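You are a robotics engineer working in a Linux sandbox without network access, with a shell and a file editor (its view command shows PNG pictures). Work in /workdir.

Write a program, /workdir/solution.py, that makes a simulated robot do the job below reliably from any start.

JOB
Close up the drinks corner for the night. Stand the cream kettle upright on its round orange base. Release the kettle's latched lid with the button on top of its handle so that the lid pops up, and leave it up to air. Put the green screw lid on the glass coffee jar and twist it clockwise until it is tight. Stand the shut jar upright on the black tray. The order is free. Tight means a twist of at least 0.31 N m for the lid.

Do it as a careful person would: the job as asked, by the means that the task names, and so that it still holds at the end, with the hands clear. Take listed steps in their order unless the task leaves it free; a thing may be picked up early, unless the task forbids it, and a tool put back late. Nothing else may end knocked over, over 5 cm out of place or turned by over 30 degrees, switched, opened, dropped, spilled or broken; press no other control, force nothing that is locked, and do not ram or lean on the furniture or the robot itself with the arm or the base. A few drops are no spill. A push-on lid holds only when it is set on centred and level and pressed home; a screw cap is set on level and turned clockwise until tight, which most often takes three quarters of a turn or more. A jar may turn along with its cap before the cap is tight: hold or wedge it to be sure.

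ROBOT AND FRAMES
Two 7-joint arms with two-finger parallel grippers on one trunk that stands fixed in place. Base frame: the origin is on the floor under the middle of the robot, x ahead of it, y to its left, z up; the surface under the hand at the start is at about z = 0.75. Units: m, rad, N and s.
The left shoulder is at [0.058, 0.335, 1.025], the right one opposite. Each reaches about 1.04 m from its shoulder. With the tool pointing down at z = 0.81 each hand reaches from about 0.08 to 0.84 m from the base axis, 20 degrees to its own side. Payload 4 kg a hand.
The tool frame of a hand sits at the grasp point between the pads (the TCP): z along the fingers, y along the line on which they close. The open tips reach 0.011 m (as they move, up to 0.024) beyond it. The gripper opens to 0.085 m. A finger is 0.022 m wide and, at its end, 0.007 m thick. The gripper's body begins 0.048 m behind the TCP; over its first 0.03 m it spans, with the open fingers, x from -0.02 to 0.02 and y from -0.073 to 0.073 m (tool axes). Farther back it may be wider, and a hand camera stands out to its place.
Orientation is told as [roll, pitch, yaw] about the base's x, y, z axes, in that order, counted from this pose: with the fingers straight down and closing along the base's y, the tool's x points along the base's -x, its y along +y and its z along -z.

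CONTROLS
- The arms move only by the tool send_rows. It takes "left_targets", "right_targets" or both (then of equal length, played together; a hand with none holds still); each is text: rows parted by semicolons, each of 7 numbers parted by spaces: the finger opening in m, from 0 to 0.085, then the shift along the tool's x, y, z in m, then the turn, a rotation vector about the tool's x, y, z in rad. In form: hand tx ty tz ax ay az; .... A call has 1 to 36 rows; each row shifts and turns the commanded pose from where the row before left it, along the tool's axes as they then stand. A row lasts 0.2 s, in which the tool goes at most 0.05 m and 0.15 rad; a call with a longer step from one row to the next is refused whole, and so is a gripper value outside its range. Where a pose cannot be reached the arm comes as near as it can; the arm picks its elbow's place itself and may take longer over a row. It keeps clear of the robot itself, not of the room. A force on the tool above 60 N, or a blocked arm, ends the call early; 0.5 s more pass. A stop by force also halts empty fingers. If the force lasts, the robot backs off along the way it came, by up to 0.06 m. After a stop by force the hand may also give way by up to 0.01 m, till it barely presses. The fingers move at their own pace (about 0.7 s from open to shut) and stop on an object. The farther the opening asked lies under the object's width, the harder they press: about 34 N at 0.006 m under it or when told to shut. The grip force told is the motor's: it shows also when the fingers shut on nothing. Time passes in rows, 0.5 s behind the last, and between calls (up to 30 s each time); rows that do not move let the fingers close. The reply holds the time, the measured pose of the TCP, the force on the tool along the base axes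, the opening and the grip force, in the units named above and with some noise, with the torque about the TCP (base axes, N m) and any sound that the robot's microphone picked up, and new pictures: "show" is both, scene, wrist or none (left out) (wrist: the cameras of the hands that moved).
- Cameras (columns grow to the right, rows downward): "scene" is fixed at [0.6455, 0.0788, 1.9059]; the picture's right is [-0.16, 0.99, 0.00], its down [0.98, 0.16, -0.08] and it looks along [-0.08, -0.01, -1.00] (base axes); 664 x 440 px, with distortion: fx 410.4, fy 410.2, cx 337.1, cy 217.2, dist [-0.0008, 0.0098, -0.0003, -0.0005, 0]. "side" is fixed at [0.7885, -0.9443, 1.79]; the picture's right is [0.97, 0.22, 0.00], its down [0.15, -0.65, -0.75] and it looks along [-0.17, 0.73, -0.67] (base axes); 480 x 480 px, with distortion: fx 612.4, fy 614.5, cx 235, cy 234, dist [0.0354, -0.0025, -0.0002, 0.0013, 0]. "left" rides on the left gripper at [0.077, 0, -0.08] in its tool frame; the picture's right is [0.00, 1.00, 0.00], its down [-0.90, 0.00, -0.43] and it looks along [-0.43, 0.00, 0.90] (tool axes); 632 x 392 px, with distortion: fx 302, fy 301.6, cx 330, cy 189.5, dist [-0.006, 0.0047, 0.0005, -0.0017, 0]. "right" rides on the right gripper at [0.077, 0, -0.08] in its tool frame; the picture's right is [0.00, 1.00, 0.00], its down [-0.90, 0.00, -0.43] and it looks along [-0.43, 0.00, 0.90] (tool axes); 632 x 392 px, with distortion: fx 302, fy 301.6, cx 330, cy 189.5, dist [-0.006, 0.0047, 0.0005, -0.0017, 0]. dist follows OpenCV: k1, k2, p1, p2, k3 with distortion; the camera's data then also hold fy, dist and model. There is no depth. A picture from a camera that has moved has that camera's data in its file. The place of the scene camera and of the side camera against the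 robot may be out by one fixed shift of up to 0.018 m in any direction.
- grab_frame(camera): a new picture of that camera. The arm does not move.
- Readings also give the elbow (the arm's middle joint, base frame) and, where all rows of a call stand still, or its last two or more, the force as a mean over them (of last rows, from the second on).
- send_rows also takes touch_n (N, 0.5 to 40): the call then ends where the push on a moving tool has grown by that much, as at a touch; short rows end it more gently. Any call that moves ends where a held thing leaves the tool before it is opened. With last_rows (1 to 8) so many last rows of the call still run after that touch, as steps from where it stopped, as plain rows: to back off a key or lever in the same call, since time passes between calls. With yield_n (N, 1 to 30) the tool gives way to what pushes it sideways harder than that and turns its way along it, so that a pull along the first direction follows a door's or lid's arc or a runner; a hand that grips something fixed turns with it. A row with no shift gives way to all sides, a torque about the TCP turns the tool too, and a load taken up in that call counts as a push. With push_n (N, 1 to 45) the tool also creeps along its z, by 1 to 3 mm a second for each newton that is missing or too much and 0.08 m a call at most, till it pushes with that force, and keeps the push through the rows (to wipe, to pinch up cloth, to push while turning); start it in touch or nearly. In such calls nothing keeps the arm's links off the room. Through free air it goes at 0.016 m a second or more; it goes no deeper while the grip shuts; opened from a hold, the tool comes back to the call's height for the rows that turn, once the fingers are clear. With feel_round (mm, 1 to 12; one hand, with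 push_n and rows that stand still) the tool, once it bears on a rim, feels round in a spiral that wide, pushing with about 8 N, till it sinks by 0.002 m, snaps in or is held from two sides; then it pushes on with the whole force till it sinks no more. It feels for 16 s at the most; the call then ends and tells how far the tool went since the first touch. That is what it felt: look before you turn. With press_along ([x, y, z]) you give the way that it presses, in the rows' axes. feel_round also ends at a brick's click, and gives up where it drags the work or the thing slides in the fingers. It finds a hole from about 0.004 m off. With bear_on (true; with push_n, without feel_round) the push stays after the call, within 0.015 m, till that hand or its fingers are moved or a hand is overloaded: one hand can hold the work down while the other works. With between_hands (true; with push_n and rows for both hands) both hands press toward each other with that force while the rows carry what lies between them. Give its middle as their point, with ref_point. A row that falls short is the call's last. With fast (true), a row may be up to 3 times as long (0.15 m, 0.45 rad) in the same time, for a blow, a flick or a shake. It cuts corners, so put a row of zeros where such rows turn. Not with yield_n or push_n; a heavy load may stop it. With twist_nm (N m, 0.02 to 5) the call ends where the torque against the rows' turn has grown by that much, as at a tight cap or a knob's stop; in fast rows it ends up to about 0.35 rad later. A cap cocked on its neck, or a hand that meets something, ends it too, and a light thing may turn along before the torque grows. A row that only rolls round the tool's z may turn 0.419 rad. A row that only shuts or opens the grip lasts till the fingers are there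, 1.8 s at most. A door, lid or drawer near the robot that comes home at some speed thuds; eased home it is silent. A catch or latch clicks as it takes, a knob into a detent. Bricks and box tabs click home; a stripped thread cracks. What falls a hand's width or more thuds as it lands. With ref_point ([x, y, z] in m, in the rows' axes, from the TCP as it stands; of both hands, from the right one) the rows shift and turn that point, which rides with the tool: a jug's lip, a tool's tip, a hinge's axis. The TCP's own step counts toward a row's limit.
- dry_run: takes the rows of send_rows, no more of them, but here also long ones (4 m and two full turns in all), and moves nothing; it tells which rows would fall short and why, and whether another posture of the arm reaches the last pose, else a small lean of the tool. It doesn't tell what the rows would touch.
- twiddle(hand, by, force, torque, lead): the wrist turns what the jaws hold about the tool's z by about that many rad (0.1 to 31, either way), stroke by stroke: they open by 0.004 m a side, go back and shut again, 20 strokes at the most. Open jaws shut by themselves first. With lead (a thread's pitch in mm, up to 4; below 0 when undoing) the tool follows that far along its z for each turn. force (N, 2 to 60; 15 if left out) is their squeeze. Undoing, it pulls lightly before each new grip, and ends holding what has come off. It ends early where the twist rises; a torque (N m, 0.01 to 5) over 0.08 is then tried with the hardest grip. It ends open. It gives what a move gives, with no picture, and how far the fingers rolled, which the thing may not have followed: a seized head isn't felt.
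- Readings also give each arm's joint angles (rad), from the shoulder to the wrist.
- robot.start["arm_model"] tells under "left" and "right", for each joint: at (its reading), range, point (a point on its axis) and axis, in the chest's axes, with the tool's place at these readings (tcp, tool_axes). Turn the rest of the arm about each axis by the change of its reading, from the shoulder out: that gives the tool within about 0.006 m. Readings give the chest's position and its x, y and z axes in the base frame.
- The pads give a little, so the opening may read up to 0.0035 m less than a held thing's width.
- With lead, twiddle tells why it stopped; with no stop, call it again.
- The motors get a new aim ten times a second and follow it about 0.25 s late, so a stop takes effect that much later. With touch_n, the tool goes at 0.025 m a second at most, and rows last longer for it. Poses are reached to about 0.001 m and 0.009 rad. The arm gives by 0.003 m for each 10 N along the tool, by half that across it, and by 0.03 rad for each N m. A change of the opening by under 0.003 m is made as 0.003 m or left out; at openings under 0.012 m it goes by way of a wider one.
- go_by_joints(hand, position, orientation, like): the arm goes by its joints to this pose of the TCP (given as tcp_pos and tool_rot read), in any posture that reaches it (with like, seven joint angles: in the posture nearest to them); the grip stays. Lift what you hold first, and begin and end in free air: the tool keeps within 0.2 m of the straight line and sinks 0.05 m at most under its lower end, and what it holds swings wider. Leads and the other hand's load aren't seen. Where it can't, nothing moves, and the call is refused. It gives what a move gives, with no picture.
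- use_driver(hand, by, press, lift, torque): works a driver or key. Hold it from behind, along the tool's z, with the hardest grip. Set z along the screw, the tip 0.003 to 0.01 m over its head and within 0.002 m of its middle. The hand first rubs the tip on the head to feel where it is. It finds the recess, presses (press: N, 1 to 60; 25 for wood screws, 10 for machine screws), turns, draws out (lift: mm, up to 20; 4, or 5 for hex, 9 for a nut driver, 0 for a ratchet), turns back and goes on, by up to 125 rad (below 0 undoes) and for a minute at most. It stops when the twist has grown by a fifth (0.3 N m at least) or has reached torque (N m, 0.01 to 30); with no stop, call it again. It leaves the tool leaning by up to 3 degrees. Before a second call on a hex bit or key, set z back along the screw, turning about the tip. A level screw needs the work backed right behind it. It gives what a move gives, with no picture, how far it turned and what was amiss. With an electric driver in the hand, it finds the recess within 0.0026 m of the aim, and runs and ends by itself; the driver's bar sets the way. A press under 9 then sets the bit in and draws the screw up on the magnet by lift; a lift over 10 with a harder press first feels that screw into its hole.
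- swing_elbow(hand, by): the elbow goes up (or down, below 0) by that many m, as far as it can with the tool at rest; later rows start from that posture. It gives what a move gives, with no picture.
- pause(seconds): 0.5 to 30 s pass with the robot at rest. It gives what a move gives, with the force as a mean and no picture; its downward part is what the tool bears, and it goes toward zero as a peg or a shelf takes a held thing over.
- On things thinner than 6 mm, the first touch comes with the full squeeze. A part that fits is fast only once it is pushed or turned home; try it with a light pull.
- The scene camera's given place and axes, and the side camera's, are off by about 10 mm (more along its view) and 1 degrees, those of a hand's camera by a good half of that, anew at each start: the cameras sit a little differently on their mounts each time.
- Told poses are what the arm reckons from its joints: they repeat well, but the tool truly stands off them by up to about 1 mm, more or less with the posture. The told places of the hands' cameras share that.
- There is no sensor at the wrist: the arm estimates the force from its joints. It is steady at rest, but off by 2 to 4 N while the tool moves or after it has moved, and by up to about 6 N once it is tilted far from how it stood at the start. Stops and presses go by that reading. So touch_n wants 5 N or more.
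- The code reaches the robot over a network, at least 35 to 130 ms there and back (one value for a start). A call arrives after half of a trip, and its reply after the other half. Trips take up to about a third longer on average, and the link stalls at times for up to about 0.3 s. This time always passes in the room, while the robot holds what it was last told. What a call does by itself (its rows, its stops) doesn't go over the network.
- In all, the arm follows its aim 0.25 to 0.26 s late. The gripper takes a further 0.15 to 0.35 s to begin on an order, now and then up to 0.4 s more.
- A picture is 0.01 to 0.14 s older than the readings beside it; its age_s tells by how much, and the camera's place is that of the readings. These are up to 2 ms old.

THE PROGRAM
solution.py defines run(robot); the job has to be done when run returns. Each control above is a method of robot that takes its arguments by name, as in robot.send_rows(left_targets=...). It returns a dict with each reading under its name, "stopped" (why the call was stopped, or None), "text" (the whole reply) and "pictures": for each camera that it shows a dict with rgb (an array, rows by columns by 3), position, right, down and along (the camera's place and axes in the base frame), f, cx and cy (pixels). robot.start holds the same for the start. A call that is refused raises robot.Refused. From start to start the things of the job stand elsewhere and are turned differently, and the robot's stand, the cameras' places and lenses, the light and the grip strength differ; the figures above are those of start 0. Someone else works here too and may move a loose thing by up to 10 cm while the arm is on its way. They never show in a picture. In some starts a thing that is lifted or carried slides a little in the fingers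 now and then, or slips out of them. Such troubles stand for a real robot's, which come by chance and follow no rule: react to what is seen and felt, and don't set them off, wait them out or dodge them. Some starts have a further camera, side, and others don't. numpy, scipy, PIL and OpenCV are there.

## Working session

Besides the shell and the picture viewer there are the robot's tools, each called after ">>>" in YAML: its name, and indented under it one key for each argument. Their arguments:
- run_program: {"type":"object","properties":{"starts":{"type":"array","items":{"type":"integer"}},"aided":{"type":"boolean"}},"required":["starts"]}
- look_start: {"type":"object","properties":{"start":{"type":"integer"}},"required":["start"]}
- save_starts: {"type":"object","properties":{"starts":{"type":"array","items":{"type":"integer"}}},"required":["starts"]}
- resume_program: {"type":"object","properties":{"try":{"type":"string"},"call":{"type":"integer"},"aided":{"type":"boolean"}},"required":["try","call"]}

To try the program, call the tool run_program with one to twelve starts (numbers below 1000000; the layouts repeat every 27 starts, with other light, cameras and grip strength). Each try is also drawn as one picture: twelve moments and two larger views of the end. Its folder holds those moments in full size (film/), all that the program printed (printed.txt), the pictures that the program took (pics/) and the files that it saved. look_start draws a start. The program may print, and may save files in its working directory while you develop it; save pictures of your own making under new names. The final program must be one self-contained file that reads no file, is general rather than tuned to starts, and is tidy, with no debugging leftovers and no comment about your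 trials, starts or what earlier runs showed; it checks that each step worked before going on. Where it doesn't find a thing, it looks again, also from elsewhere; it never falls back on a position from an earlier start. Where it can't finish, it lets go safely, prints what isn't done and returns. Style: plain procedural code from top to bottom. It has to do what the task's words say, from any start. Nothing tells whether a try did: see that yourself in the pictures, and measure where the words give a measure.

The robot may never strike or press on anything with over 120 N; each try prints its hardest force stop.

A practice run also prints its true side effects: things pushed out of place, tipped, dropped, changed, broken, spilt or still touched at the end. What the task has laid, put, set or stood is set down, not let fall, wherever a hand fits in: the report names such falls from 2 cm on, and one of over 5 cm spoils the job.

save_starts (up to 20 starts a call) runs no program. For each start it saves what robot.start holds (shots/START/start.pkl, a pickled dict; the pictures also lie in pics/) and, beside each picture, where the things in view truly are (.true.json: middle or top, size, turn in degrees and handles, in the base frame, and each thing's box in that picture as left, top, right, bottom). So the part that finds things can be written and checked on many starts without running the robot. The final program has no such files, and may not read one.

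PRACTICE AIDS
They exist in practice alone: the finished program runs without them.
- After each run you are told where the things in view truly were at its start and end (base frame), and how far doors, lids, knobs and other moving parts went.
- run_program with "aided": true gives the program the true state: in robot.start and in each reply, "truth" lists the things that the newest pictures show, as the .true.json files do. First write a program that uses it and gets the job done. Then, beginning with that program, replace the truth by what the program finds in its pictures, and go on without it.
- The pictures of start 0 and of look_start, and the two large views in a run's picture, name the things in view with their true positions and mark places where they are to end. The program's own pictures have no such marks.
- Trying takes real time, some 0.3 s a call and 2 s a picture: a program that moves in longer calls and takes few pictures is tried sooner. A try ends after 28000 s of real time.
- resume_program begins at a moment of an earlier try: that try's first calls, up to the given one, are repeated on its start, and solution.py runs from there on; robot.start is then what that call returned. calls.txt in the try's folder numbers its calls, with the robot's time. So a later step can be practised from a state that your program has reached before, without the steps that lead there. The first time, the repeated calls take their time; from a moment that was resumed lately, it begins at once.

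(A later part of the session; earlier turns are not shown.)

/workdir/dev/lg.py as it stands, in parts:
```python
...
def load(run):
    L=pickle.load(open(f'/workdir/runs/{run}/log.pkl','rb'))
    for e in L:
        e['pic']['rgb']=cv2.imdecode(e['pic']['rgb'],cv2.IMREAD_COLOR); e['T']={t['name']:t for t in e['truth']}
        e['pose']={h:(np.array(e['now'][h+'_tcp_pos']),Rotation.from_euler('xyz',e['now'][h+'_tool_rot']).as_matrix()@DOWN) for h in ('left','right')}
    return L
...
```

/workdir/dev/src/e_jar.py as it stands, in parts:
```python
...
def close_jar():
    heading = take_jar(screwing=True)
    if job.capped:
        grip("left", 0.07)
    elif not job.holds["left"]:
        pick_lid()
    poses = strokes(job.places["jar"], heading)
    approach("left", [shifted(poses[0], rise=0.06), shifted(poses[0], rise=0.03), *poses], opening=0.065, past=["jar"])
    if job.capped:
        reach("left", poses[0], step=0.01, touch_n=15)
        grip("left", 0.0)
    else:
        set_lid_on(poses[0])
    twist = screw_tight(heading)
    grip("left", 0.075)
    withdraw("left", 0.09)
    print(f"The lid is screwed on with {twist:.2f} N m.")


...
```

```bash
cd /workdir && python3 - <<'EOF'
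import pickle,numpy as np
L=pickle.load(open('runs/045_start1104/log.pkl','rb'))
for i,e in enumerate(L):
    if 38<=i<=58:
        n=e['now']; print(i,e['tag'],round(n['clock'],1),np.round(n['left_tcp_pos'],3),np.round(n['left_tool_rot'],2),n['left_grip_width'],np.round(e['places']['kettle'],3))
EOF
```

```text
38 locate jar 292.1 [ 0.429 -0.14   1.029] [-0.    0.19  2.71] 0.0749 [ 0.647  0.159  0.75  -1.5  ]
39 locate tray 293.9 [ 0.436 -0.142  1.151] [0.   0.28 2.71] 0.0749 [ 0.647  0.159  0.75  -1.5  ]
40 locate kettle 296.4 [0.595 0.166 1.069] [0.   0.28 3.  ] 0.0749 [ 0.647  0.159  0.75  -1.5  ]
41 locate base 299.7 [0.881 0.235 0.952] [-0.    0.49  3.09] 0.0749 [ 0.65   0.158  0.75  -1.495]
42 confirm kettle 309.4 [0.657 0.063 0.982] [ 0.   0.  -1.5] 0.05 [ 0.65   0.158  0.75  -1.495]
43 locate kettle 342.6 [0.598 0.165 1.069] [0.   0.28 3.  ] 0.0504 [ 0.65   0.158  0.75  -3.24 ]
44 locate base 345.9 [0.883 0.229 0.952] [-0.    0.49  3.08] 0.0504 [ 0.647  0.162  0.75  -3.213]
45 confirm base 353.9 [0.967 0.224 0.851] [0.   0.78 3.02] 0.0553 [ 0.647  0.162  0.75  -3.213]
46 locate kettle 370.2 [0.595 0.17  1.069] [0.   0.29 3.01] 0.0553 [ 0.647  0.162  0.75  -3.213]
47 locate base 373.0 [0.848 0.232 0.952] [-0.    0.49  3.08] 0.0553 [ 0.647  0.162  0.75  -3.208]
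48 confirm kettle 384.7 [0.546 0.098 0.948] [ 0.97  0.85 -0.54] 0.0851 [ 0.647  0.162  0.75  -3.208]
49 sunk 397.7 [0.552 0.16  0.833] [ 0.96  0.86 -0.56] 0.0324 [ 0.647  0.162  0.75  -3.208]
50 attempt 400.9 [0.55  0.163 0.875] [ 0.97  0.85 -0.54] 0.0448 [ 0.647  0.162  0.75  -3.208]
51 sunk 400.9 [0.55  0.163 0.875] [ 0.97  0.85 -0.54] 0.0448 [ 0.647  0.162  0.75  -3.208]
52 sunk 412.4 [0.552 0.159 0.837] [ 1.1   0.62 -0.36] 0.0364 [ 0.647  0.162  0.75  -3.208]
53 locate kettle 436.1 [0.595 0.169 1.068] [0.   0.28 3.  ] 0.0455 [ 0.647  0.162  0.75  -3.208]
54 locate kettle 438.1 [0.505 0.15  1.069] [-0.    0.28  2.96] 0.0455 [ 0.556  0.141  0.75  -3.47 ]
55 locate base 442.5 [0.85  0.234 0.952] [0.   0.49 3.09] 0.0455 [ 0.557  0.14   0.75  -3.45 ]
56 attempt 442.5 [0.85  0.234 0.952] [0.   0.49 3.09] 0.0455 [ 0.557  0.14   0.75  -3.45 ]
57 locate kettle 453.2 [0.506 0.15  1.069] [-0.    0.28  2.96] 0.0576 [ 0.557  0.14   0.75  -3.45 ]
58 locate base 457.4 [0.849 0.234 0.953] [-0.    0.49  3.08] 0.058 [ 0.557  0.14   0.75  -3.465]
```

>>> resume_program:
  try: "045_start1104"
  call: 216
  aided: true

```text
start 1104: the program ran to its end; ended at 424 s after 2 calls; force stops 0; side effects: none; picture: runs/048_start1104/film.png
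truly, at the start (base frame, m): electric kettle middle [0.651, 0.139, 0.824], turned -86.0 degrees; kettle base top [0.975, 0.221, 0.766], turned 32.0 degrees; kettle lid middle [0.65, 0.156, 0.896], turned to 0.0 degrees (shut 0.0, open 80.0); coffee jar middle [0.434, 0.097, 0.804], turned -141.0 degrees; tea tray top [0.483, -0.165, 0.755], turned -71.0 degrees; desk light switch rocker middle [0.18, 0.484, 1.143], turned to 7.0 degrees (shut -7.0, open 7.0); lid middle [0.47, 0.2, 0.763], turned -90.0 degrees; kettle lid button middle [0.656, 0.084, 0.898], slid to -0.0 (shut 0.0, open 0.003); mobile phone middle [0.663, 0.329, 0.755], turned -84.0 degrees; leather tray middle [0.483, -0.165, 0.761], turned -71.0 degrees
truly, at the end (base frame, m): electric kettle middle [0.541, 0.144, 0.824], turned 162.0 degrees; kettle base top [0.942, 0.226, 0.766], turned 31.0 degrees; kettle lid middle [0.556, 0.139, 0.896], turned to 0.0 degrees (shut 0.0, open 80.0); coffee jar middle [0.484, -0.166, 0.809], turned -142.0 degrees; tea tray top [0.483, -0.165, 0.755], turned -71.0 degrees; kettle lid button middle [0.487, 0.161, 0.898], slid to -0.0 (shut 0.0, open 0.003); kettle switch middle [0.482, 0.163, 0.765], turned to 0.0 degrees (shut 0.0, open 14.0); lid middle [0.484, -0.166, 0.853], turned 58.0 degrees; stoneware cup middle [0.819, 0.025, 0.785], turned 44.0 degrees; mobile phone middle [0.663, 0.329, 0.755], turned -84.0 degrees; leather tray middle [0.483, -0.165, 0.761], turned -71.0 degrees; stoneware cup middle [0.818, -0.063, 0.785], turned 111.0 degrees; teaspoon middle [0.632, -0.678, 0.757], turned -2.0 degrees; cleaning cloth middle [0.745, -0.511, 0.755], its own corners [[0.597, -0.462, 0.751], [0.733, -0.645, 0.751], [0.876, -0.57, 0.754],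 [0.744, -0.392, 0.773]], 66% lying open; tea bag middle [0.597, -0.76, 0.76]; stoneware cup middle [0.927, 0.029, 0.785], turned -90.0 degrees
truly, parts that move: kettle lid turns from 0 (shut) to 80 (open) degrees: 0 at the start, 0 to 0 on the way, 0 at the end; desk light switch rocker turns from -7 (shut) to 7 (open) degrees: 7 at the start, 7 to 7 on the way, 7 at the end; kettle lid button slides from 0 (shut) to 3 (open) mm: -0 at the start, -0 to -0 on the way, -0 at the end; kettle switch turns from 0 (shut) to 14 (open) degrees: 0 at the start, 0 to 0 on the way, 0 at the end; earbud case lid turns from 0 (shut) to 100 (open) degrees: -0 at the start, -0 to -0 on the way, -0 at the end
scene electric kettle [0.541, 0.144, 0.824] 162.0
scene kettle base [0.942, 0.226, 0.766] 31.0
scene kettle lid [0.556, 0.139, 0.896] None
scene kettle lid button [0.487, 0.161, 0.898] None
scene kettle switch [0.482, 0.163, 0.765] None
left electric kettle [0.541, 0.144, 0.824] 162.0
left kettle base [0.942, 0.226, 0.766] 31.0
left kettle lid [0.556, 0.139, 0.896] None
left kettle lid button [0.487, 0.161, 0.898] None
left kettle switch [0.482, 0.163, 0.765] None
[0.5484, 0.0927, 0.9489] 0.0461
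```

>>> resume_program:
  try: "045_start1104"
  call: 215
  aided: true

```text
start 1104: the program ran to its end; ended at 422 s after 2 calls; force stops 0; side effects: none; picture: runs/049_start1104/film.png
truly, at the start (base frame, m): electric kettle middle [0.651, 0.139, 0.824], turned -86.0 degrees; kettle base top [0.975, 0.221, 0.766], turned 32.0 degrees; kettle lid middle [0.65, 0.156, 0.896], turned to 0.0 degrees (shut 0.0, open 80.0); coffee jar middle [0.434, 0.097, 0.804], turned -141.0 degrees; tea tray top [0.483, -0.165, 0.755], turned -71.0 degrees; desk light switch rocker middle [0.18, 0.484, 1.143], turned to 7.0 degrees (shut -7.0, open 7.0); lid middle [0.47, 0.2, 0.763], turned -90.0 degrees; kettle lid button middle [0.656, 0.084, 0.898], slid to -0.0 (shut 0.0, open 0.003); mobile phone middle [0.663, 0.329, 0.755], turned -84.0 degrees; leather tray middle [0.483, -0.165, 0.761], turned -71.0 degrees
truly, at the end (base frame, m): electric kettle middle [0.623, 0.128, 0.824], turned -178.0 degrees; kettle base top [0.942, 0.226, 0.766], turned 31.0 degrees; kettle lid middle [0.64, 0.128, 0.896], turned to 0.0 degrees (shut 0.0, open 80.0); coffee jar middle [0.484, -0.166, 0.809], turned -142.0 degrees; tea tray top [0.483, -0.165, 0.755], turned -71.0 degrees; kettle lid button middle [0.567, 0.126, 0.898], slid to -0.0 (shut 0.0, open 0.003); kettle switch middle [0.561, 0.126, 0.765], turned to 0.0 degrees (shut 0.0, open 14.0); lid middle [0.484, -0.166, 0.853], turned 58.0 degrees; mobile phone middle [0.663, 0.329, 0.755], turned -84.0 degrees; leather tray middle [0.483, -0.165, 0.761], turned -71.0 degrees; stoneware cup middle [0.819, 0.025, 0.785], turned 44.0 degrees; stoneware cup middle [0.818, -0.063,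 0.785], turned 111.0 degrees; stoneware cup middle [0.927, 0.029, 0.785], turned -90.0 degrees; kettle cord middle [0.897, 0.244, 0.758]; earbud case lid middle [0.782, 0.396, 0.77], turned to -0.0 degrees (shut 0.0, open 100.0); teaspoon middle [0.632, -0.678, 0.757], turned -2.0 degrees
truly, parts that move: kettle lid turns from 0 (shut) to 80 (open) degrees: 0 at the start, 0 to 0 on the way, 0 at the end; desk light switch rocker turns from -7 (shut) to 7 (open) degrees: 7 at the start, 7 to 7 on the way, 7 at the end; kettle lid button slides from 0 (shut) to 3 (open) mm: -0 at the start, -0 to -0 on the way, -0 at the end; kettle switch turns from 0 (shut) to 14 (open) degrees: 0 at the start, 0 to 0 on the way, 0 at the end; earbud case lid turns from 0 (shut) to 100 (open) degrees: -0 at the start, -0 to -0 on the way, -0 at the end
scene electric kettle [0.623, 0.128, 0.824] -178.0
scene kettle base [0.942, 0.226, 0.766] 31.0
scene kettle lid [0.64, 0.128, 0.896] None
scene kettle lid button [0.567, 0.126, 0.898] None
scene kettle switch [0.561, 0.126, 0.765] None
scene kettle cord [0.897, 0.244, 0.758] None
left electric kettle [0.623, 0.128, 0.824] -178.0
left kettle base [0.942, 0.226, 0.766] 31.0
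left kettle lid [0.64, 0.128, 0.896] None
left kettle lid button [0.567, 0.126, 0.898] None
left kettle switch [0.561, 0.126, 0.765] None
left kettle cord [0.897, 0.244, 0.758] None
[0.5468, 0.0915, 0.8561] 0.0455
```

```bash
cd /workdir && ls runs/047_start1104/pics runs/049_start1104/pics runs/047_start1104/film; python3 - <<'EOF'
import pickle,numpy as np,cv2,glob
from scipy.spatial.transform import Rotation as Ro
L=pickle.load(open('runs/045_start1104/log.pkl','rb'))
ims=[cv2.cvtColor(cv2.imdecode(L[i]['pic']['rgb'],1),cv2.COLOR_RGB2BGR) for i in (49,51,52)]
for r in ('047','049'):
    f=sorted(glob.glob(f'runs/{r}_start1104/pics/*left.png'))[-1]; ims.append(cv2.imread(f))
ims.append(np.zeros_like(ims[0]))
cv2.imwrite('tmp/v.png',np.vstack([np.hstack(ims[:2]),np.hstack(ims[2:4]),np.hstack(ims[4:6])]))
D=np.diag([-1.,1,-1])
Rs=[Ro.from_euler('xyz',L[i]['now']['left_tool_rot']).as_matrix()@D for i in (49,51,52)]
for R in Rs: print(np.degrees(Ro.from_matrix(Rs[0].T@R).as_rotvec()))
for i in (49,50,51,52): n=L[i]['now']; print(n['left_wrist_force'],n['left_moment'],n['left_grasp_force'],n['left_grip_width'])
EOF
```

```text
runs/047_start1104/film:
00_0s.png
01_24s.png
02_65s.png
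03_85s.png
04_106s.png
05_139s.png
06_172s.png
07_224s.png
08_267s.png
09_317s.png
10_394s.png
11_417s.png

runs/047_start1104/pics:
249_scene.json
249_scene.png
250_left.json
250_left.png

runs/049_start1104/pics:
252_scene.json
252_scene.png
253_left.json
253_left.png
[0. 0. 0.]
[ 0.00359609  0.36406262 -0.53169876]
[ -0.63729068   0.22216093 -16.09840087]
[4.9, -6.8, 6.9] [-0.21, 0.68, 0.48] 20.4 0.0324
[3.2, -4.6, -10.8] [-0.07, 1.47, 0.61] 20.8 0.0448
[3.2, -4.6, -10.8] [-0.07, 1.47, 0.61] 20.8 0.0448
[0.2, -4.0, 6.0] [-0.26, 1.05, 0.7] 18.2 0.0364
```

View /workdir/tmp/v.png

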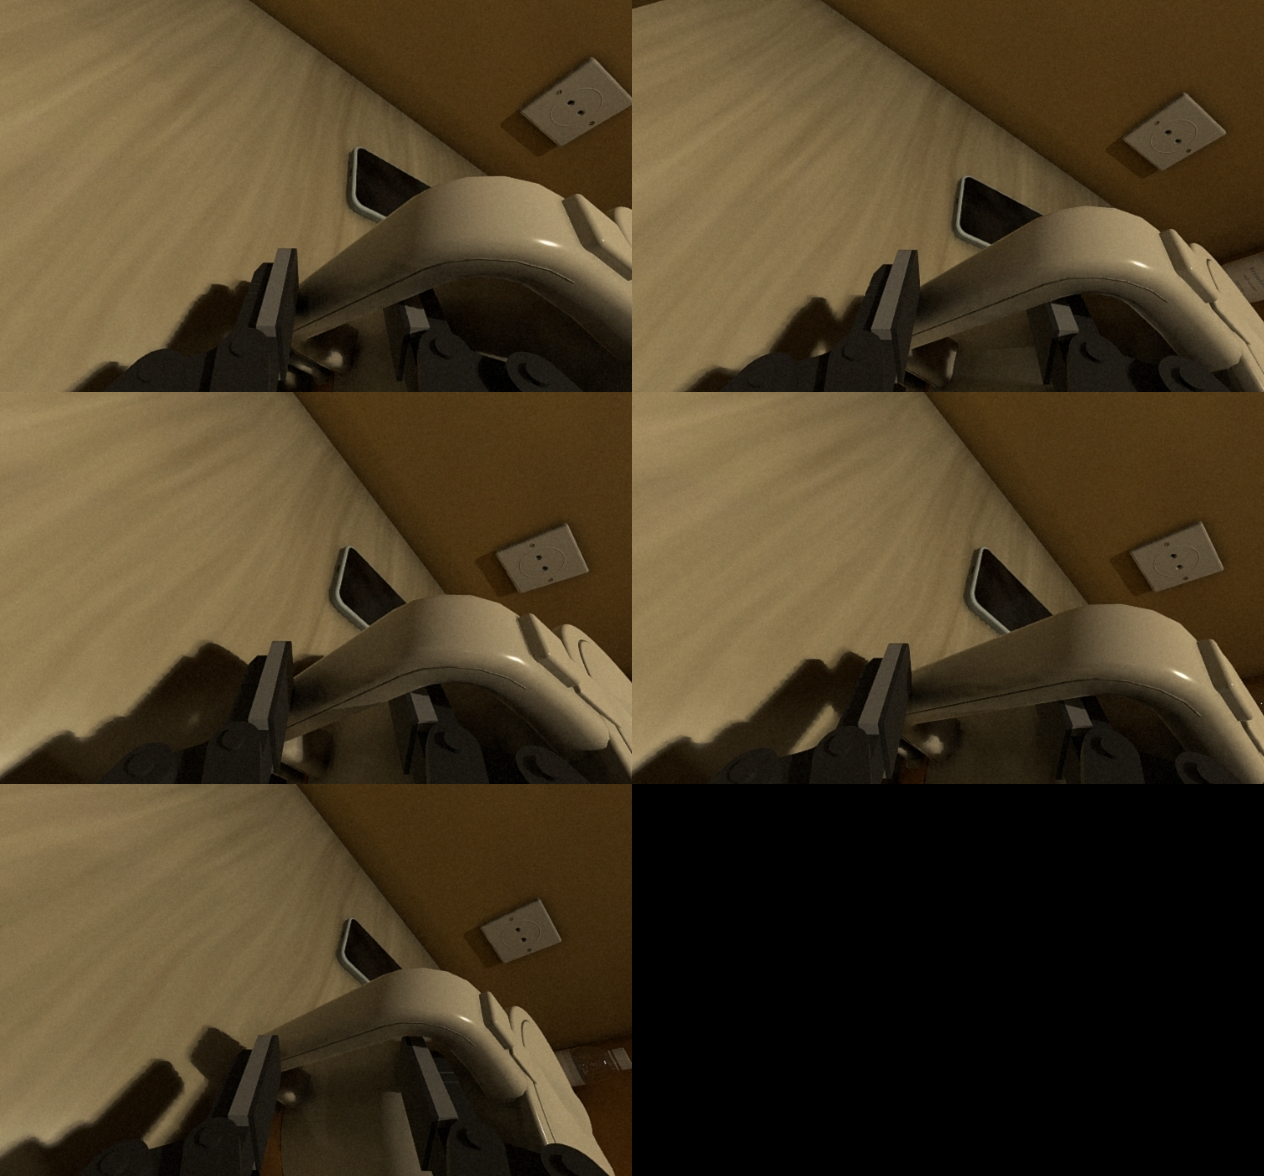

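```bash
cd /workdir && grep -ho "Setback: [^.]*" runs/0[34]*/printed.txt | sort | uniq -c | sort -rn; grep -l "lid is not between\|lid sits askew" runs/*/printed.txt; grep -ho "slid [a-z]* \[[^]]*\]" runs/0[34]*/printed.txt | awk '{print $2}' | sort | uniq -c; cat dev/ed.py; awk 'length>120' dev/src/[a-g]*_*.py | wc -l; awk '{ if (length>m) m=length } END {print m}' dev/src/[a-g]*_*.py
```

```text
     22 Setback: the kettle did not sink onto its base
     13 Setback: the left hand met something on its way
     10 Setback: the lid is nowhere to be seen
     10 Setback: the base is nowhere to be seen
      7 Setback: the kettle stands where it can't be taken
      4 Setback: the cord on the base is out of reach
      3 Setback: the lid's button is out of reach
      3 Setback: the kettle's lid stayed down
      2 Setback: the right arm did not get where it was sent
      2 Setback: the left arm finds no free way
      2 Setback: the kettle is no longer where it was
      1 Setback: the right hand met something on its way
      1 Setback: the kettle stands askew on its base
      1 Setback: the kettle sits askew in the fingers
     17 jar
    114 kettle
     14 lid
def sub(f,*pairs):
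    s=open('/workdir/dev/src/'+f).read()
    for a,b in pairs:
        assert s.count(a)==1,(f,s.count(a),a); s=s.replace(a,b)
    open('/workdir/dev/src/'+f,'w').write(s)
21
146
```

```bash
cd /workdir && for f in runs/04[345]*/printed.txt; do echo "$(basename $(dirname $f)): $(grep -v '^Done' $f | tr '\n' ' ' | sed 's/The lid is screwed on with//; s/  */ /g' | cut -c1-420)"; done
```

```text
043_start272: sv6 sv6 MOVED jar [-106,338] 9 t92 cal7/0.6 feel6 turned267 F34/33 0.66 N m. z-3 pull_base z-2 slid kettle [6,-4,-8] slid kettle [-2,2,-6] (0.8/0.17|0.9/0.05 3.3/0.20 4.5/0.38) low21 (-0.1/0.30|0.1/0.30 0.6/0.31 3.0/0.47) low22 (0.4/0.36|1.1/0.32 3.5/0.32 5.6/0.54) low25 (0.1/0.25|0.2/0.19 2.2/0.28 4.7/0.37) low27 (0.4/0.22|1.3/0.42 2.6/0.25 4.4/0.49) low21 (1.1/0.24|1.6/0.14 3.6/0.22 5.9/0.43) low28 (1.2/0.23|1.2/0.
043_start283: sv6 cal6/0.7 REF REF feel6 turned273 F40/40 0.76 N m. z-9 (1.3/0.25|1.3/0.22 3.9/0.32 6.6/0.32) low15 (|9.4/0.09) z7 Done: screwing the lid tight on the jar. 
043_start290: sv6 cal7/1.4 MOVED tray [20,57] 2 t96 REF REF feel6 turned270 F29/26 0.59 N m. z-10 turn_kettle z-7 (0.1/0.27|0.5/0.10 3.1/0.28 5.1/0.55) low23 (2.1/0.41|1.1/0.24 3.6/0.38 6.4/0.43) low16 (|9.0/0.19) z11 Done: screwing the lid tight on the jar. 
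043_start299: sv6 cal7/1.0 turned273 F43/42 0.65 N m. z0 pull_base z0 (0.6/0.40|1.1/0.29 3.9/0.24 6.6/0.17) low16 (|9.2/0.31) z16 Done: screwing the lid tight on the jar. 
043_start316: sv6 cal7/1.0 MOVED tray [-5,63] 2 t92 turned263 F38/37 0.69 N m. REF REF z-6 (-0.4/0.11|0.3/0.05 1.8/0.30 4.5/0.40) low27 (1.2/0.11|1.0/0.15 2.0/0.23 4.1/0.47) low24 (1.0/0.09|0.6/0.09 1.9/0.14 4.4/0.24) low27 (1.7/0.04|1.1/0.15 1.8/0.10 4.2/0.28) low27 (1.4/0.12|1.1/0.14 1.8/0.25 4.4/0.33) low27 (1.4/0.23|1.5/0.23 4.0/0.13 6.6/0.23) low14 (|9.4/0.11) z13 Done: screwing the lid tight on the jar. 
043_start323: sv6 cal7/0.8 MOVED tray [-11,29] 2 t103 REF REF turned273 F21/19 0.64 N m. z-2 sweep_base z-1 turn_kettle z-1 slid kettle [-2,-5,-8] slid kettle [0,-1,-6] (|0.6/0.15 -0.9/0.48) low28 (0.7/0.34|0.2/0.15 1.2/0.44 3.9/0.59) low15 (|6.6/0.18) z16 Done: screwing the lid tight on the jar. 
044_start1080: sv6 cal7/1.3 MOVED tray [-6,-22] 1 t92 feel6 turned269 F27/26 0.67 N m. Setback: the right arm did not get where it was sent. at t256 pic31 ['jar_to_tray', 'carry', 'by_joints'] stopped (right hand): the held thing left the tool; the commanded pose is now the measured one retrace low31 z-9 slid kettle [0,2,-11] (2.5/0.51) low14 (5.4/0.11) z11 Done: screwing the lid tight on the jar. 
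044_start1082: sv6 sv6 MOVED jar [-103,339] 9 t99 cal7/0.6 slid lid [-1,0,6] turned275 F21/21 0.51 N m. z-1 pull_base z0 slid kettle [3,-1,-4] slid kettle [-1,0,-2] (4.7/0.39) low23 (6.6/0.27) low16 (9.2/0.05) z17 Done: screwing the lid tight on the jar. 
044_start1084: sv6 cal7/0.8 REF slid lid [1,-1,4] feel6 turned262 F41/42 0.65 N m. z-3 turn_kettle z-5 slid kettle [4,-8,-19] slid kettle [1,-10,-18] slid kettle [0,-6,-20] slid kettle [1,-10,-17] (5.5/0.55) low35 Setback: the left hand met something on its way. at t420 pic61 ['kettle_to_base', 'seat_kettle', 'reach'] stopped in row 1 (left hand): the held thing left the tool; the commanded pose is now the measured one (-0.8/0.09) 
044_start1086: sv6 cal5/0.6 turned272 F43/42 1.31 N m. z-9 sv6 MOVED base [242,649] 10 t320 turn_kettle z-7 Setback: the left hand met something on its way. at t374 pic57 ['kettle_to_base', 'take_kettle', 'reach'] stopped in row 8 (left hand): the held thing left the tool; the commanded pose is now the measured one retrace (5.2/0.37) low-1 (7.9/0.01) z-8 (6.0/0.19) low15 (8.7/0.14) z9 Done: screwing the lid tight on the jar. 
044_start1087: sv6 cal7/1.3 feel19 turned275 F39/36 0.94 N m. REF slid jar [1,-3,-2] z-1 slid kettle [-4,2,1] (4.0/0.31) low16 (6.7/0.02) z16 Done: screwing the lid tight on the jar. 
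044_start1089: sv6 cal5/0.9 MOVED tray [-52,36] 2 t104 turned273 F30/30 0.71 N m. z-8 (4.4/0.45) low23 (5.5/0.11) low15 (8.0/0.25) z10 Done: screwing the lid tight on the jar. 
044_start1090: sv6 cal7/1.0 feel7 turned264 F32/32 0.66 N m. z-4 (6.0/0.31) low16 (8.1/0.29) z16 Done: screwing the lid tight on the jar. 
044_start1095: sv6 cal7/0.5 slid lid [-1,-1,4] feel18 slid lid [-1,0,7] turned278 F25/24 0.60 N m. slid jar [1,4,-3] z-7 (5.4/0.57) low14 (8.1/0.31) z10 Done: screwing the lid tight on the jar. 
044_start1097: sv6 cal7/0.9 MOVED jar [-5,3] 2 t138 turned270 F21/20 0.56 N m. Setback: the right arm did not get where it was sent. at t285 pic33 ['jar_to_tray', 'carry', 'by_joints'] stopped (right hand): the held thing left the tool; the commanded pose is now the measured one slid jar [-5,9,-35] low41 MOVED jar [2,-92] 2 t327 z-6 turn_kettle z-7 Setback: the left hand met something on its way. at t500 pic61 ['kettle_to_base', 't
044_start1098: sv6 cal7/0.5 turned263 F36/37 0.66 N m. z-0 turn_kettle z-2 slid kettle [4,3,-21] slid kettle [0,0,-19] slid kettle [0,-5,-17] slid kettle [0,-9,-16] (3.5/0.48) low26 (5.1/0.35) low31 (5.9/0.42) low26 (3.2/0.54) low26 (5.1/0.40) low31 (5.4/0.56) low34 (5.2/0.48) low31 (5.5/0.74) low31 (5.4/0.40) low25 (5.5/0.32) low31 (5.3/0.41) low25 (4.3/0.29) low24 (4.6/0.08) low30 (4.7/0.27) low33 (4.3/0.52) low33 (4.6/0.30) low3
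044_start1101: sv6 cal7/0.5 turned265 F43/43 0.65 N m. z-9 Setback: the left hand met something on its way. at t323 pic46 ['kettle_to_base', 'take_kettle', 'reach'] stopped in row 9 (left hand): the force on the tool changed by as much as was asked; the commanded pose now lies on the row's line, as far along as the tool got z-8 (4.2/0.28) low25 (6.6/0.27) low15 (9.4/0.09) z10 Done: screwing the lid tight on the jar. 
044_start1102: sv6 sv6 Setback: the lid is nowhere to be seen. at t105 pic20 ['calibrate', 'locate', 'locate'] None sv6 Setback: the lid is nowhere to be seen. at t171 pic34 ['calibrate', 'locate', 'locate'] None sv6 Setback: the lid is nowhere to be seen. at t249 pic49 ['calibrate', 'locate', 'locate'] None sv6 Setback: the lid is nowhere to be seen. at t310 pic62 ['calibrate', 'locate', 'locate'] None sv6 Setback: the lid is nowh
045_start1081: sv6 dz-9 cal7/0.9 turned267 F27/27 0.60 N m. z-2 (4.8/0.28) low15 (7.5/0.11) z10 Done: screwing the lid tight on the jar. 
045_start1083: sv6 dz9 cal7/0.7 REF turned272 F32/32 0.88 N m. z-6 turn_kettle z-2 slid kettle [0,-3,1] (6.5/0.15) low16 (9.4/0.20) z15 Done: screwing the lid tight on the jar. 
045_start1084: sv6 dz-9 cal7/0.7 REF REF slid lid [0,-1,8] feel6 turned267 F41/42 0.66 N m. z-1 turn_kettle z-2 slid kettle [0,1,-4] (5.7/0.26) low15 (8.5/0.08) z12 Done: screwing the lid tight on the jar. 
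045_start1085: sv6 dz-3 cal7/0.9 feel18 turned271 F31/31 0.61 N m. z-7 turn_kettle z-4 (5.7/0.23) low15 (8.2/0.13) z13 Done: screwing the lid tight on the jar. 
045_start1088: sv6 dz2 cal7/0.4 feel7 turned272 F36/35 0.88 N m. slid jar [2,3,-2] slid jar [0,0,0] z-5 turn_kettle z-3 (4.5/0.18) low16 (7.2/0.08) z12 Done: screwing the lid tight on the jar. 
045_start1091: sv6 dz0 cal6/0.4 MOVED tray [-48,46] 2 t106 REF turned271 F24/24 0.58 N m. z-3 (6.1/0.31) low15 (8.9/0.13) z12 Done: screwing the lid tight on the jar. 
045_start1092: sv6 dz-15 cal7/0.6 turned285 F27/22 0.69 N m. z-5 (6.3/0.32) low16 (9.2/0.08) z9 Done: screwing the lid tight on the jar. 
045_start1093: sv6 dz-1 cal6/0.9 REF REF feel6 turned269 F36/36 0.67 N m. z-2 (3.3/0.51) low15 (6.1/0.07) z11 Done: screwing the lid tight on the jar. 
045_start1094: sv6 dz-4 cal7/0.5 MOVED tray [-8,108] 2 t98 turned281 F21/23 0.56 N m. z-9 (6.2/0.63) low14 (8.8/0.36) z8 Done: screwing the lid tight on the jar. 
045_start1102: sv6 dz-17 cal6/0.8 MOVED tray [39,48] 2 t98 slid lid [0,0,4] turned287 F39/39 1.01 N m. REF z-8 slid kettle [0,3,-7] slid kettle [0,-3,-5] (4.3/0.30) low19 (3.0/0.49) low26 (3.3/0.61) low18 (5.7/0.20) z7 Done: screwing the lid tight on the jar. 
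045_start1104: sv6 dz10 cal7/0.8 MOVED tray [-13,78] 2 t109 feel6 turned271 F34/35 0.74 N m. z-5 turn_kettle z-5 pull_base z-5 Setback: the kettle sits askew in the fingers. at t400 pic50 ['kettle_to_base', 'carry', 'trimmed', 'check_grip'] None slid kettle [5,0,-11] retrace (5.2/0.34) low-7 (7.9/0.15) MOVED kettle [-90,-21] 2 t438 z-5 Setback: the kettle stands where it can't be taken. at t442 pic56 ['kettle_to_base', 'g', 'turn_k
045_start1106: sv6 dz-1 cal7/0.7 REF turned277 F23/20 0.72 N m. z-1 sweep_base z-2 turn_kettle z-2 slid kettle [0,0,-3] (5.3/0.23) low16 (7.5/0.16) z12 Done: screwing the lid tight on the jar. 
```

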